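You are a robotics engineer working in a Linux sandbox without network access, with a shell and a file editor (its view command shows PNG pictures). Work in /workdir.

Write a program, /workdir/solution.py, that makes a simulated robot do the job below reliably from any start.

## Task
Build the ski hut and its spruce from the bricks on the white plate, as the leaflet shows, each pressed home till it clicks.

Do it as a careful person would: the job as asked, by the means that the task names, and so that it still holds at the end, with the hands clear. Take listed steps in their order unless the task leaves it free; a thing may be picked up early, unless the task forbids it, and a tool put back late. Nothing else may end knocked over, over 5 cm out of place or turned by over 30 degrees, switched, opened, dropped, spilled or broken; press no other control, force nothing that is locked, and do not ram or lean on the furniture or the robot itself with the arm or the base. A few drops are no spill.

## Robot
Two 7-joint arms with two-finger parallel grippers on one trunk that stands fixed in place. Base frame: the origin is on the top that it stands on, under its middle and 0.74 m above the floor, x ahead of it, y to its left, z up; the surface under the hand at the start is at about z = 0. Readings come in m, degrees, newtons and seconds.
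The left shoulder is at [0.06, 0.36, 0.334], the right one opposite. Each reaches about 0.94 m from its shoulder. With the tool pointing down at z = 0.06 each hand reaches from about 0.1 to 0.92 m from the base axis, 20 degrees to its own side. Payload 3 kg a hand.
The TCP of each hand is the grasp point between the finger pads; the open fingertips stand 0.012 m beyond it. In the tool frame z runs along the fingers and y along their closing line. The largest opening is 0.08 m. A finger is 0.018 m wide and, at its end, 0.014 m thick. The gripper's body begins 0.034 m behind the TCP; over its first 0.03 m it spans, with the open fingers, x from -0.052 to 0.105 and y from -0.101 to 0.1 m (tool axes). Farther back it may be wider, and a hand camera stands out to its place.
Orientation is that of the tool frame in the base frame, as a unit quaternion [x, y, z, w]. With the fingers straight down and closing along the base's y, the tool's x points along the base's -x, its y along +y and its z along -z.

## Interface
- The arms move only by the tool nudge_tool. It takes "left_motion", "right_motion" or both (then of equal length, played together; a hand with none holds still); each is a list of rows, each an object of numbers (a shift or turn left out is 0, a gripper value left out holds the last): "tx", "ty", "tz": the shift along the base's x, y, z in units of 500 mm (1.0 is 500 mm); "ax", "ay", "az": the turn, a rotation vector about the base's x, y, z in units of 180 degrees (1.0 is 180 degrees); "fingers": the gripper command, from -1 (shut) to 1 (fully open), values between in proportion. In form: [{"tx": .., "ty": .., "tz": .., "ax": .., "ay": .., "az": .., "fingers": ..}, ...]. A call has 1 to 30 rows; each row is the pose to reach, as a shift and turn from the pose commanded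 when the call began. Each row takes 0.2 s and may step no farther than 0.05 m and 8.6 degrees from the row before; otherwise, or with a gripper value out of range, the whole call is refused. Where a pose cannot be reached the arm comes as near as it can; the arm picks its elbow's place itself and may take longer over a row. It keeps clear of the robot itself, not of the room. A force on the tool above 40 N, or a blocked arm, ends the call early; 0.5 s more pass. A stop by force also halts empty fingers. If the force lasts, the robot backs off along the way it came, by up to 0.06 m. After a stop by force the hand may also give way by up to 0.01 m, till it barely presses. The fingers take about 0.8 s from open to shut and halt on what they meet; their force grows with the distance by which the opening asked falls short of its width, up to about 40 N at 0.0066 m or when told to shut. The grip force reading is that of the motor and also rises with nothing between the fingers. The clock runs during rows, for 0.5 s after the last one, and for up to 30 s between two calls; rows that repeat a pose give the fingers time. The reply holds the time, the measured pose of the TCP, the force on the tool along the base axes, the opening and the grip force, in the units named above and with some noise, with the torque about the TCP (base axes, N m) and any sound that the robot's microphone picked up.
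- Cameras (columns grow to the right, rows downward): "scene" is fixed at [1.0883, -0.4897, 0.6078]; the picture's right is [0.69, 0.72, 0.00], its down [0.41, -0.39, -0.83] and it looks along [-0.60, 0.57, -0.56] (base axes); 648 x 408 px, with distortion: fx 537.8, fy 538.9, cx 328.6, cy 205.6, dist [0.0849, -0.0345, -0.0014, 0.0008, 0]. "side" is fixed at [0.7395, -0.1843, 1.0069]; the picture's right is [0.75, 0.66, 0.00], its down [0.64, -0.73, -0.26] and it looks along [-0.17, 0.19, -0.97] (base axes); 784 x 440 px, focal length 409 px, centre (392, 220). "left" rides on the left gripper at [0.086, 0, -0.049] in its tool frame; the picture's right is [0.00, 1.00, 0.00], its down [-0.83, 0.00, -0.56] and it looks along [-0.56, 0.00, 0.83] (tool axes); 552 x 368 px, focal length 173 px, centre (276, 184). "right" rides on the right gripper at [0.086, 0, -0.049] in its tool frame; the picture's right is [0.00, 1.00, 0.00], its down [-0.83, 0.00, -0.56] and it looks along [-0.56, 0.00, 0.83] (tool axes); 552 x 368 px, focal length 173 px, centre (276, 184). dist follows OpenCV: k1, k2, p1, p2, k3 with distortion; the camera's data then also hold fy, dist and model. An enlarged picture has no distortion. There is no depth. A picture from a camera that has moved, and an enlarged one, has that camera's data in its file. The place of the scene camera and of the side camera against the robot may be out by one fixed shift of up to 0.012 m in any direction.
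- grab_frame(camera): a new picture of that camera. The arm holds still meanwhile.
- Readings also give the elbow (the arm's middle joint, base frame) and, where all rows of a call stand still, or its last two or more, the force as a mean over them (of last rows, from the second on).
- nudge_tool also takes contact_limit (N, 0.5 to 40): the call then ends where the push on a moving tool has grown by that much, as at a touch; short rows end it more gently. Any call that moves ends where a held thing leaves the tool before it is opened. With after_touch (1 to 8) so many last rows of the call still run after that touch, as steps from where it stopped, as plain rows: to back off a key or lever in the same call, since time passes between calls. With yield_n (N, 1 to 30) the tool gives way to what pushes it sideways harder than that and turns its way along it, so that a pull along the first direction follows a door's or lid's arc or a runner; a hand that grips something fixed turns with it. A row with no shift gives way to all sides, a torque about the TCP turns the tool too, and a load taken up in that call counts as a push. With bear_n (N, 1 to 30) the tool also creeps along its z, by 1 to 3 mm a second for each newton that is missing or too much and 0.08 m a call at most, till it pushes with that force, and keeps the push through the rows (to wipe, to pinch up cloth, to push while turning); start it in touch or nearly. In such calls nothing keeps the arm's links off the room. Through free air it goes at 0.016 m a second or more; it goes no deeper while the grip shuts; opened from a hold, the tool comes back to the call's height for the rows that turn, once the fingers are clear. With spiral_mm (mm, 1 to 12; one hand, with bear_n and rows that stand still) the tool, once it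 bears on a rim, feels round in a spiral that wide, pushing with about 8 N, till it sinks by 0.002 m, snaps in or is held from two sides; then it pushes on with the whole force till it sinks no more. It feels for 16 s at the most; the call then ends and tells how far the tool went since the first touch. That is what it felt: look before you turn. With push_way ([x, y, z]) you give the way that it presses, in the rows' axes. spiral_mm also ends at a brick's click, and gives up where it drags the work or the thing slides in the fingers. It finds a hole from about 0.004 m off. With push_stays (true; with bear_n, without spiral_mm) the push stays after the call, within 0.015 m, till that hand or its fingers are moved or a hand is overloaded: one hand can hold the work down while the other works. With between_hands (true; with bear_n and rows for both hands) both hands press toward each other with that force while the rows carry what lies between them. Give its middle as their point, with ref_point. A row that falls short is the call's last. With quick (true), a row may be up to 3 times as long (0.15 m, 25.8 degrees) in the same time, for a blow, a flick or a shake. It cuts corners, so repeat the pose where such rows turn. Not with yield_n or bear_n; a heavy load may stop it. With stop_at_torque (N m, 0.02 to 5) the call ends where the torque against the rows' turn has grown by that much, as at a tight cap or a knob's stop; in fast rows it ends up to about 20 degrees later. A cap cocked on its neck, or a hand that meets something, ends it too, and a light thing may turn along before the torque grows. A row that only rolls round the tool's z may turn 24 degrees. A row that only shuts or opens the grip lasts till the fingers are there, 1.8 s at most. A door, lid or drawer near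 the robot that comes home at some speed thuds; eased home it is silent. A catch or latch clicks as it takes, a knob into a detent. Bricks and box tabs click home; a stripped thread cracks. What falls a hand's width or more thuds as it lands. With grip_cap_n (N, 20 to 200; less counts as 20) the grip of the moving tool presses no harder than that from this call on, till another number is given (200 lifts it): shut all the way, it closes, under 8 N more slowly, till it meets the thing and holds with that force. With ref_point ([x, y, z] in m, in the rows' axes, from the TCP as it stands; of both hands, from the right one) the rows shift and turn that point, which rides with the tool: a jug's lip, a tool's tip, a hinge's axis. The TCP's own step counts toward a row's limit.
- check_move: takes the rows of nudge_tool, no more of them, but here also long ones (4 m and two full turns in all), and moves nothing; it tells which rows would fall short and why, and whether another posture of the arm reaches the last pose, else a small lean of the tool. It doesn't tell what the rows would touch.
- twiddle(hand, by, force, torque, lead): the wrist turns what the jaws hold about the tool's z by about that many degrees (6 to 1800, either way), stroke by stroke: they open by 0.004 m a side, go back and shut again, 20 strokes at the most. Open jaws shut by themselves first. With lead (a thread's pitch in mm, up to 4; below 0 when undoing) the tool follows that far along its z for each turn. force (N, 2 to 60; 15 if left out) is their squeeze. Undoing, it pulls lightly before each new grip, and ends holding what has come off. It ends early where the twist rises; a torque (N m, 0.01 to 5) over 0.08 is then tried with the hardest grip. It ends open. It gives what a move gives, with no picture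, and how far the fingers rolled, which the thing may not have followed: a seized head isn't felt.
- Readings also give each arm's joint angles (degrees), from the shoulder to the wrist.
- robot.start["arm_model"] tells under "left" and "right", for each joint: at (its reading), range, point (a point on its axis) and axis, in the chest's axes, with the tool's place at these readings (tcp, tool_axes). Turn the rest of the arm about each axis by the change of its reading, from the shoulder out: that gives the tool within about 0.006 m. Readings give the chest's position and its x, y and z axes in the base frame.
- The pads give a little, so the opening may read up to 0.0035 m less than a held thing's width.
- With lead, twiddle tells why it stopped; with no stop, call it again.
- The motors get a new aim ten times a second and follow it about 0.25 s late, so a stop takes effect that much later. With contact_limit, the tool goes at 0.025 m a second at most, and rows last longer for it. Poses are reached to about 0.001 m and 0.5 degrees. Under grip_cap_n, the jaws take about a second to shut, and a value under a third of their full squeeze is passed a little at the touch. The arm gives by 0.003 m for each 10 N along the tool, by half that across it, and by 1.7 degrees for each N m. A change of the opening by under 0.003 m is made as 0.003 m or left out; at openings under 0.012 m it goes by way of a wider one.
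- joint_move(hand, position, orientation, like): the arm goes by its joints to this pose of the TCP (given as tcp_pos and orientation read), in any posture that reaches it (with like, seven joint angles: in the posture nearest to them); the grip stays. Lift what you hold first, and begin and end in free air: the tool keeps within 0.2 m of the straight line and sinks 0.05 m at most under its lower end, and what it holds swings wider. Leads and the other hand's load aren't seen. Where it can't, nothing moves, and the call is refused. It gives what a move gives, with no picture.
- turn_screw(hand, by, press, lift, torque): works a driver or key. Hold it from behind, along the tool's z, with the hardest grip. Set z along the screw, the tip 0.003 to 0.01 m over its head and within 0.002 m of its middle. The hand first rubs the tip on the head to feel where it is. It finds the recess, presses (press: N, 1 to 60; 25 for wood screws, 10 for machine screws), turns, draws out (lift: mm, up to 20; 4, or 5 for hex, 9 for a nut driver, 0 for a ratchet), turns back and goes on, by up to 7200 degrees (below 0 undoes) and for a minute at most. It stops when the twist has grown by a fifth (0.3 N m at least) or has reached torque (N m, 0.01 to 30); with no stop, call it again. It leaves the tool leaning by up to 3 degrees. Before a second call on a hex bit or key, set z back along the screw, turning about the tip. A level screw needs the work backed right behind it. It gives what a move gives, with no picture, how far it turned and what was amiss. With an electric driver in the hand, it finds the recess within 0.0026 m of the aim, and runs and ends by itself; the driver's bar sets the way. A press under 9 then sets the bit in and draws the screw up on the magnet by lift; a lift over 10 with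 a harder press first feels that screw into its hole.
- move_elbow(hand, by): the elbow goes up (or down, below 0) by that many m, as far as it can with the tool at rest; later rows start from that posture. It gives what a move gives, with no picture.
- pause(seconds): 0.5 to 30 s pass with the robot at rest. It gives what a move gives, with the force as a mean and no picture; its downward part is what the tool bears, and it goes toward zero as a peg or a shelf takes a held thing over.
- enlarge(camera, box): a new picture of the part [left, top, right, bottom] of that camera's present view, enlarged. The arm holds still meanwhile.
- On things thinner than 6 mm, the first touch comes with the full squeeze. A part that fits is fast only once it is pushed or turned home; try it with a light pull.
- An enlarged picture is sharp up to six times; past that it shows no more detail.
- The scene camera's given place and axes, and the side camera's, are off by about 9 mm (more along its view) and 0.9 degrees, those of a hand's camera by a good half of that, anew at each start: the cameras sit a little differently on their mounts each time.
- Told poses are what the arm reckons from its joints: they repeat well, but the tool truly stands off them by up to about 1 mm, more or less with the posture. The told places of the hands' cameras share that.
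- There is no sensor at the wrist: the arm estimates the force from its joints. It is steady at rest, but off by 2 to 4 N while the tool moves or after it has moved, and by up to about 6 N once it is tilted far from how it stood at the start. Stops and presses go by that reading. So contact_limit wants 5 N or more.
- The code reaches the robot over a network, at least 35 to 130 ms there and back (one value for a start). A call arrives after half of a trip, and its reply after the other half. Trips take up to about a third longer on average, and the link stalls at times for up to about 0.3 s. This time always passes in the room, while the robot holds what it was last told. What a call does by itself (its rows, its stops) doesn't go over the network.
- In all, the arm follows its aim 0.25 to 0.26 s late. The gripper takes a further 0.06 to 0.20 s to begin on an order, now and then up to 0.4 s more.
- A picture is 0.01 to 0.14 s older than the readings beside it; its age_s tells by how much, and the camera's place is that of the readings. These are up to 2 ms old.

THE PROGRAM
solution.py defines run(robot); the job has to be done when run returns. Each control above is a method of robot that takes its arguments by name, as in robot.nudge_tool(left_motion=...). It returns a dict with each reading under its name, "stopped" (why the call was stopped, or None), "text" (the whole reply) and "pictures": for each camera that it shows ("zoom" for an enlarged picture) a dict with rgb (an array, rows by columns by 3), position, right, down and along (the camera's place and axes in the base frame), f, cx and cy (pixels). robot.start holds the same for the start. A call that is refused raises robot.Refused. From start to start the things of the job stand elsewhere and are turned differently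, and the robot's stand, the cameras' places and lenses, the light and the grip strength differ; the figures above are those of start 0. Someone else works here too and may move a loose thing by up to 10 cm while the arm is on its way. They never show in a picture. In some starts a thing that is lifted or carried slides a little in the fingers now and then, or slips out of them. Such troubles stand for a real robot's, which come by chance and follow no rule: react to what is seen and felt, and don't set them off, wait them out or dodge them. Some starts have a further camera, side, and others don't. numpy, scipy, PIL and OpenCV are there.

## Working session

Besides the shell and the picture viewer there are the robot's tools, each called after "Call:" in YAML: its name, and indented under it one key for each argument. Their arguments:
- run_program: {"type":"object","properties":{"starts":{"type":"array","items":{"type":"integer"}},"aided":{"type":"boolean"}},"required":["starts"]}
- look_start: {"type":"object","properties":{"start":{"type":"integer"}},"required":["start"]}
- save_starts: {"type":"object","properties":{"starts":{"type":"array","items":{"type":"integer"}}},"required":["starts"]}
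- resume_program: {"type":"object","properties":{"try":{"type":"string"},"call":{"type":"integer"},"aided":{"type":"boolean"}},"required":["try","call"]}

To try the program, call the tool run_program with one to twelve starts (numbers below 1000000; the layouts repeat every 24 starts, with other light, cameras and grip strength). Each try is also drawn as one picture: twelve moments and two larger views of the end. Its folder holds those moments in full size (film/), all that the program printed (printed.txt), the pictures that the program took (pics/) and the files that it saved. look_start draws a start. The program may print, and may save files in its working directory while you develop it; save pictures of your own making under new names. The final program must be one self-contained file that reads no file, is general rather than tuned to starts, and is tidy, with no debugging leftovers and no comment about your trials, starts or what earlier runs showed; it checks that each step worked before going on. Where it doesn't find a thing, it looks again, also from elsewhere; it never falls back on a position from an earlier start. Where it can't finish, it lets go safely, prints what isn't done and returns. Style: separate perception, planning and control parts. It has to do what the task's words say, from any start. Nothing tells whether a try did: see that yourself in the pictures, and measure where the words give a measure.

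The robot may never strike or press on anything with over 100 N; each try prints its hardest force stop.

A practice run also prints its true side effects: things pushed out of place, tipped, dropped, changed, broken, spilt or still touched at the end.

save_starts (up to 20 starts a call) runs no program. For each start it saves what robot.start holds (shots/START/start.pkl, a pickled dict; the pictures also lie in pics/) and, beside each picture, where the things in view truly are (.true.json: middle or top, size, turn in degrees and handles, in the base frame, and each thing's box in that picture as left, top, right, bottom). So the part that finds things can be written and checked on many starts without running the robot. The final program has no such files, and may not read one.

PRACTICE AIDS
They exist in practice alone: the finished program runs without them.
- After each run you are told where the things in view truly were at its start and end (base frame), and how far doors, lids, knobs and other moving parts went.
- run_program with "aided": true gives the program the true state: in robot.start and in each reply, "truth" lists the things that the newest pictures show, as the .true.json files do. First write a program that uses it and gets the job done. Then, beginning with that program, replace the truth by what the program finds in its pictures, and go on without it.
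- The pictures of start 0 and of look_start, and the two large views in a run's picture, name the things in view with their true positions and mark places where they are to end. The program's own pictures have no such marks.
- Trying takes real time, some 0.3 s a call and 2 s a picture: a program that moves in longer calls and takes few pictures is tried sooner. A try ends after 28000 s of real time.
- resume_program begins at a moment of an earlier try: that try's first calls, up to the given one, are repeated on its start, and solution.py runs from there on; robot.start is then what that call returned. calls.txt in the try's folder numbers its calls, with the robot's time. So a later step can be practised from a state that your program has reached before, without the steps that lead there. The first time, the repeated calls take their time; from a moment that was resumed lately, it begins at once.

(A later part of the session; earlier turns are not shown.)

Call:
run_program:
  starts: [15,12,4,20,10,2,13,16,17,19,21,22]
  aided: true

```text
start 15: the program ran to its end; ended at 833 s after 944 calls; force stops 1, the hardest at 67 N; side effects: none; picture: runs/022_start15/film.png
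truly, at the start (base frame, m): white base plate middle [0.565, 0.047, 0.005], turned 74.0 degrees; brown two-by-four brick middle [0.471, 0.155, 0.012], turned -177.0 degrees; brown two-by-two brick middle [0.733, 0.163, 0.012], turned 166.0 degrees; yellow two-by-two brick middle [0.423, 0.032, 0.012], turned 101.0 degrees; brown two-by-four brick middle [0.225, 0.089, 0.012], turned -125.0 degrees; brown two-by-four brick middle [0.761, -0.001, 0.012], turned 52.0 degrees; red two-by-two sloped brick middle [0.418, -0.116, 0.012], turned 16.0 degrees; red two-by-two sloped brick middle [0.423, -0.044, 0.012], turned -163.0 degrees; red two-by-two sloped brick middle [0.564, 0.164, 0.012], turned 110.0 degrees; red two-by-two sloped brick middle [0.732, 0.101, 0.012], turned -157.0 degrees; grey two-by-two brick middle [0.834, 0.196, 0.012], turned 85.0 degrees; white two-by-two building plate middle [0.872, -0.115, 0.005], turned 18.0 degrees; brown round brick middle [0.683, 0.013, 0.012], turned 7.0 degrees; green two-by-four brick middle [0.281, -0.174, 0.012], turned -1.0 degrees; green two-by-two sloped brick middle [0.179, 0.314, 0.012], turned 25.0 degrees; green two-by-two sloped brick middle [0.234, -0.05, 0.012], turned 7.0 degrees
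truly, at the end (base frame, m): white base plate middle [0.569, 0.045, 0.005], turned 72.0 degrees; brown two-by-four brick middle [0.564, 0.03, 0.037], turned 162.0 degrees; brown two-by-two brick middle [0.569, -0.006, 0.018], turned -108.0 degrees; yellow two-by-two brick middle [0.579, 0.025, 0.018], turned 162.0 degrees; brown two-by-four brick middle [0.554, -0.001, 0.037], turned 162.0 degrees; brown two-by-four brick middle [0.544, 0.019, 0.018], turned 72.0 degrees; red two-by-two sloped brick middle [0.549, 0.035, 0.057], turned 72.0 degrees; red two-by-two sloped brick middle [0.539, 0.004, 0.057], turned -108.0 degrees; red two-by-two sloped brick middle [0.579, 0.025, 0.057], turned 72.0 degrees; red two-by-two sloped brick middle [0.569, -0.006, 0.057], turned -108.0 degrees; grey two-by-two brick middle [0.544, 0.019, 0.076], turned 72.0 degrees; white two-by-two building plate middle [0.574, 0.009, 0.069], turned 162.0 degrees; brown round brick middle [0.584, 0.09, 0.018], turned 72.0 degrees; green two-by-four brick middle [0.584, 0.09, 0.037], turned -18.0 degrees; green two-by-two sloped brick middle [0.569, 0.095, 0.057], turned 162.0 degrees; green two-by-two sloped brick middle [0.599, 0.085, 0.057], turned -18.0 degrees
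Setback: the right arm was stopped: stopped in row 6 (right hand): the held thing left the tool; the commanded pose is now the measured one.
The hut and the spruce are built; every brick has clicked home.
real 1429 s, cpu 83 s, 185 views

start 12: the program ran to its end; ended at 782 s after 904 calls; force stops 2, the hardest at 48 N; side effects: none; picture: runs/022_start12/film.png
truly, at the start (base frame, m): white base plate middle [0.442, -0.12, 0.005], turned -75.0 degrees; brown two-by-four brick middle [0.558, -0.128, 0.012], turned -9.0 degrees; brown two-by-two brick middle [0.613, 0.05, 0.012], turned -136.0 degrees; yellow two-by-two brick middle [0.484, 0.051, 0.012], turned 61.0 degrees; brown two-by-four brick middle [0.273, 0.151, 0.012], turned 114.0 degrees; brown two-by-four brick middle [0.602, -0.033, 0.012], turned -79.0 degrees; red two-by-two sloped brick middle [0.379, 0.011, 0.012], turned 155.0 degrees; red two-by-two sloped brick middle [0.547, 0.047, 0.012], turned -27.0 degrees; red two-by-two sloped brick middle [0.192, 0.303, 0.012], turned -121.0 degrees; red two-by-two sloped brick middle [0.795, -0.102, 0.012], turned 79.0 degrees; grey two-by-two brick middle [0.643, -0.15, 0.012], turned -102.0 degrees; white two-by-two building plate middle [0.665, 0.111, 0.005], turned 32.0 degrees; brown round brick middle [0.819, 0.196, 0.012], turned 174.0 degrees; green two-by-four brick middle [0.167, 0.012, 0.012], turned 38.0 degrees; green two-by-two sloped brick middle [0.245, -0.117, 0.012], turned 29.0 degrees; green two-by-two sloped brick middle [0.56, 0.158, 0.012], turned 14.0 degrees
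truly, at the end (base frame, m): white base plate middle [0.448, -0.118, 0.005], turned -76.0 degrees; brown two-by-four brick middle [0.46, -0.165, 0.037], turned 14.0 degrees; brown two-by-two brick middle [0.476, -0.161, 0.018], turned -166.0 degrees; yellow two-by-two brick middle [0.468, -0.13, 0.018], turned 104.0 degrees; brown two-by-four brick middle [0.452, -0.134, 0.037], turned -166.0 degrees; brown two-by-four brick middle [0.441, -0.153, 0.018], turned -76.0 degrees; red two-by-two sloped brick middle [0.437, -0.138, 0.057], turned 104.0 degrees; red two-by-two sloped brick middle [0.445, -0.169, 0.057], turned -76.0 degrees; red two-by-two sloped brick middle [0.476, -0.161, 0.057], turned -76.0 degrees; red two-by-two sloped brick middle [0.468, -0.13, 0.057], turned 104.0 degrees; grey two-by-two brick middle [0.441, -0.153, 0.076], turned -76.0 degrees; white two-by-two building plate middle [0.472, -0.145, 0.069], turned 14.0 degrees; brown round brick middle [0.437, -0.072, 0.018], turned -166.0 degrees; green two-by-four brick middle [0.437, -0.072, 0.037], turned 14.0 degrees; green two-by-two sloped brick middle [0.452, -0.068, 0.057], turned 14.0 degrees; green two-by-two sloped brick middle [0.421, -0.076, 0.057], turned -166.0 degrees
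Setback: the right arm was stopped: stopped in row 9 (right hand): the force on the tool passed its limit at 48 N (the readings are from after the stop); the commanded pose is now the measured one.
The hut and the spruce are built; every brick has clicked home.
real 1345 s, cpu 83 s, 179 views

start 4: the program ran to its end; ended at 778 s after 975 calls; force stops 0; side effects: none; picture: runs/022_start4/film.png
truly, at the start (base frame, m): white base plate middle [0.482, -0.052, 0.005], turned 79.0 degrees; brown two-by-four brick middle [0.801, 0.188, 0.012], turned 86.0 degrees; brown two-by-two brick middle [0.737, 0.183, 0.012], turned -131.0 degrees; yellow two-by-two brick middle [0.234, -0.035, 0.012], turned -28.0 degrees; brown two-by-four brick middle [0.357, 0.072, 0.012], turned -127.0 degrees; brown two-by-four brick middle [0.772, -0.178, 0.012], turned -100.0 degrees; red two-by-two sloped brick middle [0.362, -0.148, 0.012], turned -154.0 degrees; red two-by-two sloped brick middle [0.051, -0.081, 0.012], turned 16.0 degrees; red two-by-two sloped brick middle [0.236, 0.123, 0.012], turned -71.0 degrees; red two-by-two sloped brick middle [0.754, 0.034, 0.012], turned 141.0 degrees; grey two-by-two brick middle [0.863, -0.114, 0.012], turned -142.0 degrees; white two-by-two building plate middle [0.623, -0.049, 0.005], turned -100.0 degrees; brown round brick middle [0.834, 0.01, 0.012], turned -32.0 degrees; green two-by-four brick middle [0.445, 0.076, 0.012], turned -5.0 degrees; green two-by-two sloped brick middle [0.332, 0.178, 0.012], turned -40.0 degrees; green two-by-two sloped brick middle [0.167, 0.262, 0.012], turned -131.0 degrees
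truly, at the end (base frame, m): white base plate middle [0.489, -0.052, 0.005], turned 81.0 degrees; brown two-by-four brick middle [0.487, -0.067, 0.037], turned 171.0 degrees; brown two-by-two brick middle [0.497, -0.102, 0.018], turned -99.0 degrees; yellow two-by-two brick middle [0.502, -0.07, 0.018], turned -9.0 degrees; brown two-by-four brick middle [0.468, -0.081, 0.018], turned -99.0 degrees; brown two-by-four brick middle [0.481, -0.099, 0.037], turned -9.0 degrees; red two-by-two sloped brick middle [0.471, -0.065, 0.057], turned 81.0 degrees; red two-by-two sloped brick middle [0.497, -0.101, 0.057], turned -99.0 degrees; red two-by-two sloped brick middle [0.466, -0.096, 0.057], turned -99.0 degrees; red two-by-two sloped brick middle [0.502, -0.07, 0.057], turned 81.0 degrees; grey two-by-two brick middle [0.468, -0.081, 0.076], turned -9.0 degrees; white two-by-two building plate middle [0.5, -0.086, 0.07], turned -99.0 degrees; brown round brick middle [0.497, -0.004, 0.018], turned -99.0 degrees; green two-by-four brick middle [0.497, -0.004, 0.037], turned -9.0 degrees; green two-by-two sloped brick middle [0.513, -0.007, 0.057], turned -9.0 degrees; green two-by-two sloped brick middle [0.481, -0.002, 0.057], turned 171.0 degrees
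Setback: the green slope isn't where it was.
The hut and the spruce are built; every brick has clicked home.
real 1337 s, cpu 87 s, 190 views

start 20: the program ran to its end; ended at 864 s after 997 calls; force stops 0; side effects: none; picture: runs/022_start20/film.png
truly, at the start (base frame, m): white base plate middle [0.319, 0.036, 0.005], turned -100.0 degrees; brown two-by-four brick middle [0.055, -0.236, 0.012], turned -26.0 degrees; brown two-by-two brick middle [0.173, -0.209, 0.012], turned 170.0 degrees; yellow two-by-two brick middle [0.372, 0.342, 0.012], turned 174.0 degrees; brown two-by-four brick middle [0.049, 0.123, 0.012], turned -15.0 degrees; brown two-by-four brick middle [0.083, -0.063, 0.012], turned 117.0 degrees; red two-by-two sloped brick middle [0.248, 0.279, 0.012], turned -62.0 degrees; red two-by-two sloped brick middle [0.268, 0.481, 0.012], turned 66.0 degrees; red two-by-two sloped brick middle [0.258, 0.146, 0.012], turned 180.0 degrees; red two-by-two sloped brick middle [0.253, -0.343, 0.012], turned 74.0 degrees; grey two-by-two brick middle [0.204, -0.089, 0.012], turned -80.0 degrees; white two-by-two building plate middle [0.428, -0.094, 0.005], turned 124.0 degrees; brown round brick middle [0.412, -0.284, 0.012], turned 106.0 degrees; green two-by-four brick middle [0.378, 0.165, 0.012], turned 101.0 degrees; green two-by-two sloped brick middle [0.269, 0.359, 0.012], turned -40.0 degrees; green two-by-two sloped brick middle [0.265, 0.223, 0.012], turned -13.0 degrees
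truly, at the end (base frame, m): white base plate middle [0.322, 0.037, 0.005], turned -98.0 degrees; brown two-by-four brick middle [0.324, 0.053, 0.037], turned -8.0 degrees; brown two-by-two brick middle [0.313, 0.087, 0.018], turned 172.0 degrees; yellow two-by-two brick middle [0.308, 0.055, 0.018], turned 172.0 degrees; brown two-by-four brick middle [0.329, 0.085, 0.037], turned -8.0 degrees; brown two-by-four brick middle [0.342, 0.066, 0.018], turned 82.0 degrees; red two-by-two sloped brick middle [0.344, 0.082, 0.057], turned 82.0 degrees; red two-by-two sloped brick middle [0.313, 0.087, 0.057], turned 82.0 degrees; red two-by-two sloped brick middle [0.34, 0.051, 0.057], turned -98.0 degrees; red two-by-two sloped brick middle [0.308, 0.055, 0.057], turned -98.0 degrees; grey two-by-two brick middle [0.342, 0.066, 0.076], turned -98.0 degrees; white two-by-two building plate middle [0.31, 0.071, 0.069], turned -98.0 degrees; brown round brick middle [0.315, -0.01, 0.018], turned -98.0 degrees; green two-by-four brick middle [0.315, -0.01, 0.037], turned -8.0 degrees; green two-by-two sloped brick middle [0.299, -0.008, 0.057], turned 172.0 degrees; green two-by-two sloped brick middle [0.33, -0.013, 0.057], turned -8.0 degrees
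The hut and the spruce are built; every brick has clicked home.
real 1430 s, cpu 86 s, 190 views

start 10: the program ran to its end; ended at 1434 s after 1764 calls; force stops 2, the hardest at 40 N; side effects: none; picture: runs/022_start10/film.png
truly, at the start (base frame, m): white base plate middle [0.415, 0.086, 0.005], turned 87.0 degrees; brown two-by-four brick middle [0.673, 0.099, 0.012], turned 141.0 degrees; brown two-by-two brick middle [0.783, 0.246, 0.012], turned -154.0 degrees; yellow two-by-two brick middle [0.173, -0.132, 0.012], turned 88.0 degrees; brown two-by-four brick middle [0.164, 0.115, 0.012], turned 89.0 degrees; brown two-by-four brick middle [0.816, -0.069, 0.012], turned 109.0 degrees; red two-by-two sloped brick middle [0.393, -0.076, 0.012], turned -36.0 degrees; red two-by-two sloped brick middle [0.525, 0.109, 0.012], turned -105.0 degrees; red two-by-two sloped brick middle [0.629, -0.041, 0.012], turned -122.0 degrees; red two-by-two sloped brick middle [0.505, 0.19, 0.012], turned -170.0 degrees; grey two-by-two brick middle [0.652, 0.03, 0.012], turned -167.0 degrees; white two-by-two building plate middle [0.755, 0.128, 0.005], turned 140.0 degrees; brown round brick middle [0.771, 0.052, 0.012], turned 111.0 degrees; green two-by-four brick middle [0.472, -0.167, 0.012], turned -151.0 degrees; green two-by-two sloped brick middle [0.252, -0.098, 0.012], turned 88.0 degrees; green two-by-two sloped brick middle [0.306, 0.136, 0.012], turned -160.0 degrees
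truly, at the end (base frame, m): white base plate middle [0.418, 0.088, 0.005], turned 88.0 degrees; brown two-by-four brick middle [0.435, 0.12, 0.018], turned 88.0 degrees; brown two-by-two brick middle [0.404, 0.137, 0.018], turned 178.0 degrees; yellow two-by-two brick middle [0.403, 0.105, 0.018], turned 88.0 degrees; brown two-by-four brick middle [0.419, 0.104, 0.037], turned 178.0 degrees; brown two-by-four brick middle [0.42, 0.136, 0.037], turned 178.0 degrees; red two-by-two sloped brick middle [0.436, 0.136, 0.057], turned 88.0 degrees; red two-by-two sloped brick middle [0.403, 0.105, 0.057], turned -92.0 degrees; red two-by-two sloped brick middle [0.435, 0.104, 0.057], turned -92.0 degrees; red two-by-two sloped brick middle [0.404, 0.137, 0.057], turned 88.0 degrees; grey two-by-two brick middle [0.435, 0.12, 0.076], turned 178.0 degrees; white two-by-two building plate middle [0.403, 0.121, 0.069], turned 178.0 degrees; brown round brick middle [0.702, -0.037, 0.012], turned 22.0 degrees; green two-by-four brick middle [0.472, -0.167, 0.012], turned -151.0 degrees; green two-by-two sloped brick middle [0.252, -0.098, 0.012], turned 88.0 degrees; green two-by-two sloped brick middle [0.306, 0.136, 0.012], turned -160.0 degrees
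Setback: the left arm was stopped: stopped in row 5 (left hand): the force on the tool passed its limit at 40 N (the readings are from after the stop); the commanded pose is now the measured one.
Setback: the red slope isn't where it was.
Setback: the left arm was stopped: stopped in row 15 (left hand): the held thing left the tool; the commanded pose is now the measured one.
Setback: no way is found to bring the brown round to its place.
Setback: no way is found to bring the brown round to its place.
Setback: no way is found to bring the brown round to its place.
Setback: no way is found to bring the brown round to its place.
Setback: no way is found to bring the brown round to its place.
Setback: no way is found to bring the brown round to its place.
Setback: no way is found to bring the brown round to its place.
Setback: no way is found to bring the brown round to its place.
GIVEN UP the brown round can't be brought home
Not built in: brown round, green 2x4, green slope, green slope, green 2x2.
real 2223 s, cpu 308 s, 776 views

start 2: the program ran to its end; ended at 291 s after 346 calls; force stops 1, the hardest at 40 N; side effects: none; picture: runs/022_start2/film.png
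truly, at the start (base frame, m): white base plate middle [0.507, 0.014, 0.005], turned 174.0 degrees; brown two-by-four brick middle [0.713, 0.11, 0.012], turned 170.0 degrees; brown two-by-two brick middle [0.706, 0.014, 0.012], turned 141.0 degrees; yellow two-by-two brick middle [0.313, 0.071, 0.012], turned -84.0 degrees; brown two-by-four brick middle [0.046, 0.136, 0.012], turned 118.0 degrees; brown two-by-four brick middle [0.585, 0.112, 0.012], turned 9.0 degrees; red two-by-two sloped brick middle [0.292, -0.217, 0.012], turned -161.0 degrees; red two-by-two sloped brick middle [0.261, -0.103, 0.012], turned -16.0 degrees; red two-by-two sloped brick middle [0.395, -0.023, 0.012], turned 81.0 degrees; red two-by-two sloped brick middle [0.499, -0.121, 0.012], turned -159.0 degrees; grey two-by-two brick middle [0.665, -0.071, 0.012], turned 72.0 degrees; white two-by-two building plate middle [0.646, 0.018, 0.005], turned 23.0 degrees; brown round brick middle [0.505, 0.12, 0.012], turned -32.0 degrees; green two-by-four brick middle [0.142, 0.091, 0.012], turned -58.0 degrees; green two-by-two sloped brick middle [0.231, 0.199, 0.012], turned -60.0 degrees; green two-by-two sloped brick middle [0.378, 0.132, 0.012], turned -170.0 degrees
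truly, at the end (base frame, m): white base plate middle [0.506, 0.013, 0.005], turned 174.0 degrees; brown two-by-four brick middle [0.49, 0.014, 0.038], turned 84.0 degrees; brown two-by-two brick middle [0.457, 0.001, 0.018], turned 174.0 degrees; yellow two-by-two brick middle [0.489, -0.002, 0.018], turned -96.0 degrees; brown two-by-four brick middle [0.06, 0.146, 0.012], turned 119.0 degrees; brown two-by-four brick middle [0.476, 0.032, 0.018], turned -6.0 degrees; red two-by-two sloped brick middle [0.292, -0.217, 0.012], turned -161.0 degrees; red two-by-two sloped brick middle [0.261, -0.103, 0.012], turned -16.0 degrees; red two-by-two sloped brick middle [0.395, -0.023, 0.012], turned 81.0 degrees; red two-by-two sloped brick middle [0.499, -0.121, 0.012], turned -159.0 degrees; grey two-by-two brick middle [0.665, -0.071, 0.012], turned 72.0 degrees; white two-by-two building plate middle [0.646, 0.018, 0.005], turned 23.0 degrees; brown round brick middle [0.505, 0.12, 0.012], turned -32.0 degrees; green two-by-four brick middle [0.142, 0.091, 0.012], turned -58.0 degrees; green two-by-two sloped brick middle [0.231, 0.199, 0.012], turned -60.0 degrees; green two-by-two sloped brick middle [0.378, 0.132, 0.012], turned -170.0 degrees
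Setback: the right arm was stopped: stopped in row 4 (right hand): the force on the tool passed its limit at 40 N (the readings are from after the stop); the commanded pose is now the measured one.
Setback: the right arm can't go on along its way.
Setback: the right arm can't go on along its way.
Setback: the right arm can't go on along its way.
Setback: the right arm can't go on along its way.
Setback: the right arm can't go on along its way.
Setback: the right arm can't go on along its way.
Setback: the right arm can't go on along its way.
Setback: the right arm can't go on along its way.
GIVEN UP the brown 2x4 can't be brought home
Not built in: brown 2x4, red slope, red slope, red slope, red slope, white flat 2x2, grey 2x2, brown round, green 2x4, green slope, green slope, green 2x2.
real 480 s, cpu 42 s, 92 views

start 13: the program ran to its end; ended at 732 s after 937 calls; force stops 0; side effects: none; picture: runs/022_start13/film.png
truly, at the start (base frame, m): white base plate middle [0.504, -0.06, 0.005], turned 144.0 degrees; brown two-by-four brick middle [0.449, 0.09, 0.012], turned -121.0 degrees; brown two-by-two brick middle [0.777, -0.178, 0.012], turned -107.0 degrees; yellow two-by-two brick middle [0.128, 0.108, 0.012], turned 50.0 degrees; brown two-by-four brick middle [0.354, 0.069, 0.012], turned -46.0 degrees; brown two-by-four brick middle [0.668, -0.002, 0.012], turned -88.0 degrees; red two-by-two sloped brick middle [0.369, 0.181, 0.012], turned 63.0 degrees; red two-by-two sloped brick middle [0.405, -0.185, 0.012], turned 122.0 degrees; red two-by-two sloped brick middle [0.711, 0.135, 0.012], turned -28.0 degrees; red two-by-two sloped brick middle [0.788, 0.194, 0.012], turned -115.0 degrees; grey two-by-two brick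 middle [0.346, -0.135, 0.012], turned 38.0 degrees; white two-by-two building plate middle [0.631, -0.123, 0.005], turned -68.0 degrees; brown round brick middle [0.632, 0.127, 0.012], turned -153.0 degrees; green two-by-four brick middle [0.239, 0.007, 0.012], turned 45.0 degrees; green two-by-two sloped brick middle [0.346, -0.056, 0.012], turned -148.0 degrees; green two-by-two sloped brick middle [0.273, 0.133, 0.012], turned -107.0 degrees
truly, at the end (base frame, m): white base plate middle [0.51, -0.058, 0.005], turned 143.0 degrees; brown two-by-four brick middle [0.523, -0.067, 0.037], turned -127.0 degrees; brown two-by-two brick middle [0.558, -0.074, 0.018], turned -127.0 degrees; yellow two-by-two brick middle [0.532, -0.055, 0.018], turned 53.0 degrees; brown two-by-four brick middle [0.548, -0.087, 0.037], turned -127.0 degrees; brown two-by-four brick middle [0.526, -0.09, 0.018], turned -37.0 degrees; red two-by-two sloped brick middle [0.532, -0.055, 0.057], turned 143.0 degrees; red two-by-two sloped brick middle [0.513, -0.08, 0.057], turned 143.0 degrees; red two-by-two sloped brick middle [0.538, -0.099, 0.057], turned -37.0 degrees; red two-by-two sloped brick middle [0.558, -0.074, 0.057], turned -37.0 degrees; grey two-by-two brick middle [0.526, -0.09, 0.076], turned 53.0 degrees; white two-by-two building plate middle [0.545, -0.064, 0.07], turned -37.0 degrees; brown round brick middle [0.471, -0.029, 0.018], turned -127.0 degrees; green two-by-four brick middle [0.471, -0.029, 0.037], turned 53.0 degrees; green two-by-two sloped brick middle [0.462, -0.042, 0.057], turned -127.0 degrees; green two-by-two sloped brick middle [0.481, -0.016, 0.057], turned 53.0 degrees
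Setback: the right arm was stopped: stopped in row 4 (right hand): the held thing left the tool; the commanded pose is now the measured one.
The hut and the spruce are built; every brick has clicked home.
real 1300 s, cpu 82 s, 198 views

start 16: the program ran to its end; ended at 1296 s after 1441 calls; force stops 0; side effects: none; picture: runs/022_start16/film.png
truly, at the start (base frame, m): white base plate middle [0.428, 0.149, 0.005], turned -162.0 degrees; brown two-by-four brick middle [0.807, 0.208, 0.012], turned 34.0 degrees; brown two-by-two brick middle [0.375, 0.033, 0.012], turned 78.0 degrees; yellow two-by-two brick middle [0.508, -0.003, 0.012], turned 25.0 degrees; brown two-by-four brick middle [0.458, -0.238, 0.012], turned -16.0 degrees; brown two-by-four brick middle [0.59, 0.041, 0.012], turned -25.0 degrees; red two-by-two sloped brick middle [0.171, 0.237, 0.012], turned 89.0 degrees; red two-by-two sloped brick middle [0.664, -0.044, 0.012], turned -114.0 degrees; red two-by-two sloped brick middle [0.263, 0.231, 0.012], turned 180.0 degrees; red two-by-two sloped brick middle [0.711, 0.014, 0.012], turned -154.0 degrees; grey two-by-two brick middle [0.868, 0.099, 0.012], turned 122.0 degrees; white two-by-two building plate middle [0.679, 0.148, 0.005], turned -169.0 degrees; brown round brick middle [0.738, 0.14, 0.012], turned -137.0 degrees; green two-by-four brick middle [0.111, 0.133, 0.012], turned -129.0 degrees; green two-by-two sloped brick middle [0.237, -0.016, 0.012], turned 71.0 degrees; green two-by-two sloped brick middle [0.297, 0.155, 0.012], turned -57.0 degrees
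truly, at the end (base frame, m): white base plate middle [0.429, 0.151, 0.005], turned -162.0 degrees; brown two-by-four brick middle [0.475, 0.167, 0.037], turned -72.0 degrees; brown two-by-two brick middle [0.47, 0.182, 0.018], turned 108.0 degrees; yellow two-by-two brick middle [0.439, 0.172, 0.018], turned 18.0 degrees; brown two-by-four brick middle [0.444, 0.156, 0.037], turned -72.0 degrees; brown two-by-four brick middle [0.465, 0.146, 0.018], turned 18.0 degrees; red two-by-two sloped brick middle [0.36, 0.03, 0.012], turned -162.0 degrees; red two-by-two sloped brick middle [0.449, 0.141, 0.057], turned -161.0 degrees; red two-by-two sloped brick middle [0.442, 0.172, 0.06], turned -162.0 degrees; red two-by-two sloped brick middle [0.48, 0.151, 0.057], turned 18.0 degrees; grey two-by-two brick middle [0.868, 0.099, 0.012], turned 122.0 degrees; white two-by-two building plate middle [0.679, 0.148, 0.005], turned -169.0 degrees; brown round brick middle [0.738, 0.14, 0.012], turned -137.0 degrees; green two-by-four brick middle [0.111, 0.133, 0.012], turned -129.0 degrees; green two-by-two sloped brick middle [0.237, -0.016, 0.012], turned 71.0 degrees; green two-by-two sloped brick middle [0.297, 0.155, 0.012], turned -57.0 degrees
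Setback: the brown 2x4 isn't where it was.
Setback: the red slope has been moved.
Setback: the red slope isn't over its seat.
Setback: the right arm was stopped: stopped in row 1 (right hand): the force on the tool changed by as much as was asked; the commanded pose now lies on the row's line, as far along as the tool got.
Setback: the right arm was stopped: stopped in row 1 (right hand): the force on the tool changed by as much as was asked; the commanded pose now lies on the row's line, as far along as the tool got.
Setback: the left arm was stopped: stopped in row 1 (left hand): the force on the tool changed by as much as was asked; the commanded pose now lies on the row's line, as far along as the tool got.
Setback: the left arm was stopped: stopped in row 1 (left hand): the force on the tool changed by as much as was asked; the commanded pose now lies on the row's line, as far along as the tool got.
Setback: the right arm was stopped: stopped in row 1 (right hand): the force on the tool changed by as much as was asked; the commanded pose now lies on the row's line, as far along as the tool got.
Setback: the left arm was stopped: stopped in row 1 (left hand): the force on the tool changed by as much as was asked; the commanded pose now lies on the row's line, as far along as the tool got.
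Setback: the right arm was stopped: stopped in row 1 (right hand): the force on the tool changed by as much as was asked; the commanded pose now lies on the row's line, as far along as the tool got.
GIVEN UP the red slope can't be brought home
Not built in: red slope, red slope, white flat 2x2, grey 2x2, brown round, green 2x4, green slope, green slope, green 2x2.
real 1829 s, cpu 137 s, 430 views

start 17: the program ran to its end; ended at 867 s after 970 calls; force stops 1, the hardest at 40 N; side effects: none; picture: runs/022_start17/film.png
truly, at the start (base frame, m): white base plate middle [0.421, 0.05, 0.005], turned 88.0 degrees; brown two-by-four brick middle [0.654, 0.035, 0.012], turned -143.0 degrees; brown two-by-two brick middle [0.553, 0.118, 0.012], turned -115.0 degrees; yellow two-by-two brick middle [0.337, 0.11, 0.012], turned 177.0 degrees; brown two-by-four brick middle [0.527, 0.021, 0.012], turned 42.0 degrees; brown two-by-four brick middle [0.788, 0.011, 0.012], turned 145.0 degrees; red two-by-two sloped brick middle [0.215, 0.082, 0.012], turned -53.0 degrees; red two-by-two sloped brick middle [0.306, -0.169, 0.012], turned -177.0 degrees; red two-by-two sloped brick middle [0.408, 0.16, 0.012], turned -27.0 degrees; red two-by-two sloped brick middle [0.787, 0.106, 0.012], turned 12.0 degrees; grey two-by-two brick middle [0.806, -0.185, 0.012], turned -40.0 degrees; white two-by-two building plate middle [0.61, -0.033, 0.005], turned 177.0 degrees; brown round brick middle [0.691, 0.153, 0.012], turned 117.0 degrees; green two-by-four brick middle [0.497, -0.092, 0.012], turned -37.0 degrees; green two-by-two sloped brick middle [0.111, 0.18, 0.012], turned 73.0 degrees; green two-by-two sloped brick middle [0.269, 0.146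, 0.012], turned -48.0 degrees
truly, at the end (base frame, m): white base plate middle [0.423, 0.05, 0.005], turned 90.0 degrees; brown two-by-four brick middle [0.423, 0.066, 0.037], turned -180.0 degrees; brown two-by-two brick middle [0.407, 0.098, 0.018], turned -90.0 degrees; yellow two-by-two brick middle [0.407, 0.066, 0.018], turned -179.0 degrees; brown two-by-four brick middle [0.439, 0.082, 0.018], turned 90.0 degrees; brown two-by-four brick middle [0.423, 0.098, 0.037], turned -180.0 degrees; red two-by-two sloped brick middle [0.439, 0.066, 0.057], turned -90.0 degrees; red two-by-two sloped brick middle [0.439, 0.098, 0.057], turned 90.0 degrees; red two-by-two sloped brick middle [0.407, 0.066, 0.057], turned -90.0 degrees; red two-by-two sloped brick middle [0.407, 0.098, 0.057], turned 90.0 degrees; grey two-by-two brick middle [0.439, 0.082, 0.076], turned 0.0 degrees; white two-by-two building plate middle [0.407, 0.082, 0.069], turned -180.0 degrees; brown round brick middle [0.424, 0.002, 0.018], turned -180.0 degrees; green two-by-four brick middle [0.424, 0.002, 0.037], turned 0.0 degrees; green two-by-two sloped brick middle [0.408, 0.002, 0.057], turned -180.0 degrees; green two-by-two sloped brick middle [0.44, 0.002, 0.057], turned 1.0 degrees
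Setback: the red slope isn't where it was.
Setback: the left arm was stopped: stopped in row 8 (left hand): the force on the tool passed its limit at 40 N (the readings are from after the stop); the commanded pose is now the measured one.
Setback: the right arm has no clear way.
The hut and the spruce are built; every brick has clicked home.
real 1472 s, cpu 115 s, 205 views

start 19: the program ran to its end; ended at 1019 s after 1288 calls; force stops 1, the hardest at 53 N; side effects: none; picture: runs/022_start19/film.png
truly, at the start (base frame, m): white base plate middle [0.67, 0.045, 0.005], turned 173.0 degrees; brown two-by-four brick middle [0.612, -0.088, 0.012], turned 63.0 degrees; brown two-by-two brick middle [0.612, 0.164, 0.012], turned -52.0 degrees; yellow two-by-two brick middle [0.06, 0.082, 0.012], turned 138.0 degrees; brown two-by-four brick middle [0.185, 0.06, 0.012], turned -21.0 degrees; brown two-by-four brick middle [0.796, -0.056, 0.012], turned -147.0 degrees; red two-by-two sloped brick middle [0.344, -0.178, 0.012], turned 35.0 degrees; red two-by-two sloped brick middle [0.149, 0.264, 0.012], turned 131.0 degrees; red two-by-two sloped brick middle [0.343, -0.03, 0.012], turned 105.0 degrees; red two-by-two sloped brick middle [0.405, 0.079, 0.012], turned 121.0 degrees; grey two-by-two brick middle [0.854, 0.055, 0.012], turned -145.0 degrees; white two-by-two building plate middle [0.797, 0.189, 0.005], turned 117.0 degrees; brown round brick middle [0.417, -0.101, 0.012], turned 107.0 degrees; green two-by-four brick middle [0.296, 0.106, 0.012], turned 17.0 degrees; green two-by-two sloped brick middle [0.313, -0.086, 0.012], turned -82.0 degrees; green two-by-two sloped brick middle [0.484, 0.102, 0.012], turned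 -158.0 degrees
truly, at the end (base frame, m): white base plate middle [0.678, 0.046, 0.005], turned 173.0 degrees; brown two-by-four brick middle [0.648, 0.066, 0.02], turned -7.0 degrees; brown two-by-two brick middle [0.612, 0.164, 0.012], turned -52.0 degrees; yellow two-by-two brick middle [0.06, 0.082, 0.012], turned 138.0 degrees; brown two-by-four brick middle [0.661, -0.089, 0.012], turned -7.0 degrees; brown two-by-four brick middle [0.796, -0.056, 0.012], turned -147.0 degrees; red two-by-two sloped brick middle [0.344, -0.178, 0.012], turned 35.0 degrees; red two-by-two sloped brick middle [0.149, 0.264, 0.012], turned 131.0 degrees; red two-by-two sloped brick middle [0.343, -0.03, 0.012], turned 105.0 degrees; red two-by-two sloped brick middle [0.405, 0.079, 0.012], turned 121.0 degrees; grey two-by-two brick middle [0.854, 0.055, 0.012], turned -145.0 degrees; white two-by-two building plate middle [0.797, 0.189, 0.005], turned 117.0 degrees; brown round brick middle [0.417, -0.101, 0.012], turned 107.0 degrees; green two-by-four brick middle [0.296, 0.106, 0.012], turned 17.0 degrees; green two-by-two sloped brick middle [0.313, -0.086, 0.012], turned -82.0 degrees; green two-by-two sloped brick middle [0.484, 0.102, 0.012], turned -158.0 degrees
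Setback: the plate isn't where it was.
Setback: the right arm was stopped: stopped in row 1 (right hand): the force on the tool changed by as much as was asked; the commanded pose now lies on the row's line, as far along as the tool got.
Setback: the right arm was stopped: stopped in row 1 (right hand): the force on the tool changed by as much as was asked; the commanded pose now lies on the row's line, as far along as the tool got.
Setback: the left arm was stopped: stopped in row 1 (left hand): the force on the tool changed by as much as was asked; the commanded pose now lies on the row's line, as far along as the tool got.
Setback: the left arm was stopped: stopped in row 1 (left hand): the force on the tool changed by as much as was asked; the commanded pose now lies on the row's line, as far along as the tool got.
Setback: the left arm was stopped: stopped in row 1 (left hand): the force on the tool changed by as much as was asked; the commanded pose now lies on the row's line, as far along as the tool got.
Setback: the left arm was stopped: stopped in row 1 (left hand): the force on the tool changed by as much as was asked; the commanded pose now lies on the row's line, as far along as the tool got.
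Setback: the left arm was stopped: stopped in row 1 (left hand): the force on the tool changed by as much as was asked; the commanded pose now lies on the row's line, as far along as the tool got.
Setback: the left arm was stopped: stopped in row 1 (left hand): the force on the tool changed by as much as was asked; the commanded pose now lies on the row's line, as far along as the tool got.
GIVEN UP the brown 2x4 can't be brought home
Not built in: brown 2x4, brown 2x2, yellow 2x2, brown 2x4, brown 2x4, red slope, red slope, red slope, red slope, white flat 2x2, grey 2x2, brown round, green 2x4, green slope, green slope, green 2x2.
real 1572 s, cpu 143 s, 547 views

start 21: the program ran to its end; ended at 775 s after 923 calls; force stops 0; side effects: none; picture: runs/022_start21/film.png
truly, at the start (base frame, m): white base plate middle [0.773, 0.127, 0.005], turned 5.0 degrees; brown two-by-four brick middle [0.519, -0.132, 0.012], turned 18.0 degrees; brown two-by-two brick middle [0.878, 0.025, 0.012], turned -117.0 degrees; yellow two-by-two brick middle [0.214, 0.049, 0.012], turned -8.0 degrees; brown two-by-four brick middle [0.521, 0.095, 0.012], turned 171.0 degrees; brown two-by-four brick middle [0.742, 0.009, 0.012], turned 118.0 degrees; red two-by-two sloped brick middle [0.194, -0.054, 0.012], turned -46.0 degrees; red two-by-two sloped brick middle [0.465, 0.163, 0.012], turned -144.0 degrees; red two-by-two sloped brick middle [0.299, 0.047, 0.012], turned 172.0 degrees; red two-by-two sloped brick middle [0.609, 0.122, 0.012], turned -150.0 degrees; grey two-by-two brick middle [0.604, 0.061, 0.012], turned 145.0 degrees; white two-by-two building plate middle [0.806, -0.047, 0.005], turned -105.0 degrees; brown round brick middle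 [0.694, -0.204, 0.012], turned -102.0 degrees; green two-by-four brick middle [0.435, 0.013, 0.012], turned 51.0 degrees; green two-by-two sloped brick middle [0.098, 0.051, 0.012], turned -162.0 degrees; green two-by-two sloped brick middle [0.197, 0.163, 0.012], turned -150.0 degrees
truly, at the end (base frame, m): white base plate middle [0.776, 0.123, 0.005], turned 6.0 degrees; brown two-by-four brick middle [0.824, 0.128, 0.037], turned 96.0 degrees; brown two-by-two brick middle [0.822, 0.144, 0.018], turned -84.0 degrees; yellow two-by-two brick middle [0.79, 0.141, 0.018], turned 6.0 degrees; brown two-by-four brick middle [0.792, 0.125, 0.037], turned 96.0 degrees; brown two-by-four brick middle [0.81, 0.11, 0.018], turned -174.0 degrees; red two-by-two sloped brick middle [0.825, 0.112, 0.057], turned 6.0 degrees; red two-by-two sloped brick middle [0.822, 0.144, 0.057], turned 6.0 degrees; red two-by-two sloped brick middle [0.79, 0.141, 0.057], turned -174.0 degrees; red two-by-two sloped brick middle [0.794, 0.109, 0.057], turned -174.0 degrees; grey two-by-two brick middle [0.809, 0.111, 0.076], turned -174.0 degrees; white two-by-two building plate middle [0.806, 0.142, 0.069], turned -174.0 degrees; brown round brick middle [0.728, 0.118, 0.018], turned -84.0 degrees; green two-by-four brick middle [0.728, 0.118, 0.037], turned 96.0 degrees; green two-by-two sloped brick middle [0.727, 0.134, 0.057], turned 96.0 degrees; green two-by-two sloped brick middle [0.73, 0.103, 0.057], turned -84.0 degrees
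The hut and the spruce are built; every brick has clicked home.
real 1355 s, cpu 72 s, 177 views

start 22: the program ran to its end; ended at 762 s after 812 calls; force stops 1, the hardest at 43 N; side effects: none; picture: runs/022_start22/film.png
truly, at the start (base frame, m): white base plate middle [0.564, 0.116, 0.005], turned 81.0 degrees; brown two-by-four brick middle [0.847, -0.144, 0.012], turned 28.0 degrees; brown two-by-two brick middle [0.847, 0.018, 0.012], turned -66.0 degrees; yellow two-by-two brick middle [0.396, 0.089, 0.012], turned 136.0 degrees; brown two-by-four brick middle [0.457, 0.163, 0.012], turned -177.0 degrees; brown two-by-four brick middle [0.676, -0.058, 0.012], turned 83.0 degrees; red two-by-two sloped brick middle [0.384, -0.015, 0.012], turned 86.0 degrees; red two-by-two sloped brick middle [0.211, -0.007, 0.012], turned -66.0 degrees; red two-by-two sloped brick middle [0.138, 0.138, 0.012], turned -133.0 degrees; red two-by-two sloped brick middle [0.806, 0.079, 0.012], turned 57.0 degrees; grey two-by-two brick middle [0.529, -0.02, 0.012], turned 159.0 degrees; white two-by-two building plate middle [0.717, 0.106, 0.005], turned -64.0 degrees; brown round brick middle [0.605, -0.072, 0.012], turned -128.0 degrees; green two-by-four brick middle [0.433, -0.121, 0.012], turned -24.0 degrees; green two-by-two sloped brick middle [0.354, 0.174, 0.012], turned -80.0 degrees; green two-by-two sloped brick middle [0.461, -0.004, 0.012], turned -103.0 degrees
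truly, at the end (base frame, m): white base plate middle [0.568, 0.137, 0.005], turned 78.0 degrees; brown two-by-four brick middle [0.559, 0.09, 0.037], turned 168.0 degrees; brown two-by-two brick middle [0.574, 0.087, 0.018], turned -12.0 degrees; yellow two-by-two brick middle [0.581, 0.118, 0.018], turned 168.0 degrees; brown two-by-four brick middle [0.565, 0.121, 0.037], turned 168.0 degrees; brown two-by-four brick middle [0.546, 0.109, 0.018], turned 78.0 degrees; red two-by-two sloped brick middle [0.549, 0.125, 0.057], turned 78.0 degrees; red two-by-two sloped brick middle [0.543, 0.093, 0.057], turned -102.0 degrees; red two-by-two sloped brick middle [0.574, 0.087, 0.057], turned -102.0 degrees; red two-by-two sloped brick middle [0.581, 0.118, 0.057], turned 78.0 degrees; grey two-by-two brick middle [0.546, 0.109, 0.076], turned 78.0 degrees; white two-by-two building plate middle [0.577, 0.102, 0.069], turned -102.0 degrees; brown round brick middle [0.605, -0.072, 0.012], turned -128.0 degrees; green two-by-four brick middle [0.433, -0.121, 0.012], turned -24.0 degrees; green two-by-two sloped brick middle [0.354, 0.174, 0.012], turned -80.0 degrees; green two-by-two sloped brick middle [0.461, -0.004, 0.012], turned -103.0 degrees
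Setback: the red slope isn't where it was.
Setback: no way is found to bring the brown round to its place.
Setback: no way is found to bring the brown round to its place.
Setback: no way is found to bring the brown round to its place.
Setback: no way is found to bring the brown round to its place.
Setback: no way is found to bring the brown round to its place.
Setback: no way is found to bring the brown round to its place.
Setback: no way is found to bring the brown round to its place.
Setback: no way is found to bring the brown round to its place.
Setback: no way is found to bring the brown round to its place.
GIVEN UP the brown round can't be brought home
Not built in: brown round, green 2x4, green slope, green slope, green 2x2.
real 1393 s, cpu 78 s, 175 views
```

```bash
cd /workdir; for s in 15 12 2 10 17; do echo == $s; grep -n -B7 -A2 "passed its limit" runs/022_start$s/notes.txt | cut -c1-190 | head -24; done
```

```text
== 15
385- 591.3 v143     off seat (1.13 2.46 9.40 | 0.16 0.03 0.04)
386- 593.2 v144   held brown round (3.19 -0.55 21.24 | 174.14 10.36 -30.41) q 0.80
387- 593.2 v144 locate white base plate 12 (567.82 46.87 0.14 | -0.08 0.12 74.79) q 0.78 (0.83 0.74)
388- 593.2 v144     off seat (0.86 0.18 5.82 | 0.21 0.06 0.00)
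389- 595.1 v145   held brown round (3.32 -0.61 21.39 | 174.22 10.35 -30.46) q 0.80
390- 595.1 v145 locate white base plate 12 (567.81 46.83 0.07 | -0.09 0.09 74.77) q 0.77 (0.81 0.74)
391- 595.1 v145     off seat (0.38 0.16 6.42 | 0.14 0.09 0.08)
392: 608.0 v145 !! nudge_tool stopped in row 2 (right hand): the force on the tool passed its limit at 67 N (the readings are from after the stop); the commanded pose is now the measured one
393- 608.0 v145 press None -2.6/6 -2.6/10 -2.7/12 -2.7/17 -3.0/20 -3.0/20 -3.1/22 -3.2/25 -3.3/27 -3.8/30 -4.2/32 -10.0/2
394- 609.0 v145 !! nudge_tool None ['heard: pop']
== 12
251- 399.8 v98 locate white base plate 8 (444.71 -118.00 0.13 | -0.09 -0.06 104.41) q 0.78 (0.73 0.83)
252- 399.8 v98 rests red slope (0.32 0.12 -0.18 | 0.00 -0.78 0.27)
253- 399.8 v98 STATE 8 call 451
254- 399.8 v98 PLAN red slope [0.19  0.304] right relay to [0.19 0.15] grasp (38.71 -6.97 37.56 | -180.00 -55.00 -104.15)  SLIDE room 4 17 cpu 2.4
255- 411.2 v98 travel right [0.184 0.255 0.091] -45 q [57, 35, 14, 115, 84, 42, 40] want [70, 34, 0, 115, 90, 48, 39]
256- 411.2 v100 identify [0.19  0.304] red slope (191.12 304.80 0.00 | 0.00 0.00 -120.90) cpu 0.3
257- 418.8 v101 press None -4.2/2 -5.1/5 -5.8/7 -6.2/12
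258: 421.2 v101 !! nudge_tool stopped in row 9 (right hand): the force on the tool passed its limit at 48 N (the readings are from after the stop); the commanded pose is now the measured one
259: 421.2 v101 HINDERED the right arm was stopped: stopped in row 9 (right hand): the force on the tool passed its limit at 48 N (the readings are from after the stop); the commanded pose i
260- 423.3 v103 identify [0.191 0.254] red slope (191.38 254.85 0.00 | 0.00 0.00 -130.08) cpu 0.4
261- 423.3 v103 STATE 9 call 477
--
449- 723.5 v169 !! nudge_tool None ['heard: click']
450- 724.4 v169 press None -2.7/3 -2.7/1
451- 725.9 v169 fingers 0.0358 0.0359 0.0 (427.50 -74.80 68.10 | -179.77 -0.03 14.01)
452- 726.8 v170 locate green slope 1 (421.32 -76.92 48.33 | -0.03 -0.45 -165.75) q 0.91 (0.84 0.98)
453- 726.8 v170 locate white base plate 15 (448.70 -119.56 0.28 | 0.14 0.04 104.08) q 0.78 (0.70 0.85)
454- 726.8 v170 rests green slope (0.19 -0.02 3.25 | -0.03 -0.45 0.17)
455- 729.6 v170 fingers 0 0.0 17.3 (429.90 -75.10 99.30 | -179.77 -0.03 14.01)
456: 741.2 v170 !! nudge_tool stopped in row 2 (left hand): the force on the tool passed its limit at 40 N (the readings are from after the stop); the commanded pose is now the measured one 
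457- 741.2 v170 press None -2.0/6 -2.2/10 -2.7/12 -4.5/11 -5.0/14 -5.0/17 -5.0/21 -5.1/26 -5.1/30 -4.9/4
458- 743.3 v170 fingers 0.04 0.0402 0.0 (429.20 -75.30 110.10 | 179.99 -0.11 14.01)
== 2
191- 255.2 v88 rests brown 2x4 (0.20 -0.07 0.32 | -0.33 -0.01 0.06)
192- 255.2 v88 STATE 4 call 296
193- 255.2 v88 PLAN brown 2x4 [0.045 0.136] right relay to [0.07 0.15] grasp (-47.08 1.54 37.98 | 180.00 -25.00 91.89)  SLIDE room 12 14 cpu 2.0
194- 263.7 v88 travel left [0.4  0.48 0.42] 0 q [-8, -37, -9, 140, -6, 76, -14] want [-19, -36, 0, 140, 0, 76, -19]
195- 269.4 v88 travel right [0.077 0.1   0.097] 30 q [48, 21, 33, 134, 12, 44, 42] want [83, 18, 0, 133, 27, 48, 31]
196- 269.4 v90 identify [0.045 0.136] brown 2x4 (44.99 135.82 0.00 | 0.00 0.00 118.17) cpu 0.3
197- 274.6 v91 press None -4.1/4 -4.4/10
198: 276.0 v91 !! nudge_tool stopped in row 4 (right hand): the force on the tool passed its limit at 40 N (the readings are from after the stop); the commanded pose is now the measured one 
199: 276.0 v91 HINDERED the right arm was stopped: stopped in row 4 (right hand): the force on the tool passed its limit at 40 N (the readings are from after the stop); the commanded pose is
200- 276.8 v91 SHORT 2 5 [50, 28, 30, 132, 8, 40, 42] right hand would fall short: row 5 (row 5: the arm would meet the other arm; short by 0.008 m and 0.0 degrees; no clear posture reaches 
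201- 277.8 v91 SHORT 0 3 [47, 18, 34, 133, 13, 48, 41] right hand would fall short: row 3 (row 3: the arm would meet the other arm; short by 0.007 m and 0.0 degrees; no clear posture reaches
== 10
124- 191.7 v65 press None -2.8/3 -2.7/7
125- 195.8 v66 identify [0.782 0.196] brown 2x2 (782.91 199.43 0.00 | 0.00 0.00 26.37) cpu 0.3
126- 195.8 v66 STATE 3 call 212
127- 195.8 v66 PLAN brown 2x2 [0.783 0.199] left relay to [0.64 0.11] grasp (-39.13 -26.03 35.30 | -180.00 0.00 123.63)  SLIDE room 12 32 cpu 1.1
128- 204.2 v66 travel left [0.759 0.159 0.095] -30 q [25, 49, -12, 80, 12, 52, -20] want [16, 48, 0, 81, 0, 51, -14]
129- 204.2 v68 identify [0.783 0.199] brown 2x2 (783.37 199.48 0.00 | 0.00 0.00 26.27) cpu 0.3
130- 209.4 v69 press None -2.5/3 -2.1/6
131: 210.9 v69 !! nudge_tool stopped in row 5 (left hand): the force on the tool passed its limit at 40 N (the readings are from after the stop); the commanded pose is now the measured one [
132: 210.9 v69 HINDERED the left arm was stopped: stopped in row 5 (left hand): the force on the tool passed its limit at 40 N (the readings are from after the stop); the commanded pose is n
133- 213.8 v71 identify [0.766 0.189] brown 2x2 (765.77 189.32 0.00 | 0.00 0.00 25.99) cpu 0.2
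134- 213.8 v71 STATE 4 call 233
--
283- 431.5 v121 identify [0.524 0.109] red slope (525.02 108.97 0.00 | 0.00 0.00 -105.07) cpu 0.3
284- 436.0 v122 press None -2.3/7
285- 439.2 v123 identify [0.524 0.079] red slope (524.27 83.83 0.00 | 0.00 0.00 -105.54) cpu 0.4
286- 439.2 v123 STATE 11 call 516
287- 439.2 v123 PLAN red slope [0.504 0.19 ] left relay to [0.61 0.08] grasp (-43.91 30.33 35.30 | 180.00 0.00 49.82)  SLIDE room 19 22 cpu 1.6
288- 445.8 v123 travel left [0.553 0.168 0.095] 60 q [18, 20, 3, 132, -2, 28, 83] want [21, 20, 0, 132, 0, 28, 81]
289- 445.8 v125 identify [0.504 0.19 ] red slope (504.58 189.80 0.00 | 0.00 0.00 -169.55) cpu 0.4
290: 450.1 v126 !! nudge_tool stopped in row 2 (left hand): the force on the tool passed its limit at 40 N (the readings are from after the stop); the commanded pose is now the measured one 
291- 450.1 v126 press None -2.3/-1
292- 456.4 v127 identify [0.61  0.084] None  cpu 0.4
== 17
304- 454.5 v121 identify [0.426 0.156] red slope (424.44 155.96 0.00 | 0.00 0.00 -26.32) cpu 0.4
305- 454.5 v121 STATE 9 call 512
306- 454.5 v121 PLAN red slope [0.424 0.156] left relay to [0.59 0.11] grasp (35.53 -17.98 37.98 | -180.00 -25.00 -108.68)  SLIDE room 13 58 cpu 1.6
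307- 462.9 v121 travel right [ 0.4  -0.48  0.42] 0 q [-12, -36, -6, 139, -3, 77, -16] want [-19, -36, 0, 140, 0, 76, -19]
308- 469.4 v121 travel left [0.458 0.133 0.097] 45 q [4, 16, 20, 138, 28, 40, 44] want [24, 15, 0, 137, 36, 43, 39]
309- 469.4 v123 identify [0.424 0.156] red slope (424.72 156.73 0.00 | 0.00 0.00 -26.33) cpu 0.4
310- 475.4 v124 press None -4.4/1 -4.5/8
311: 477.7 v124 !! nudge_tool stopped in row 8 (left hand): the force on the tool passed its limit at 40 N (the readings are from after the stop); the commanded pose is now the measured one 
312: 477.7 v124 HINDERED the left arm was stopped: stopped in row 8 (left hand): the force on the tool passed its limit at 40 N (the readings are from after the stop); the commanded pose is 
313- 481.6 v126 identify [0.468 0.149] red slope (468.05 146.36 0.00 | 0.00 0.00 -27.83) cpu 0.4
314- 481.6 v126 STATE 10 call 537
```

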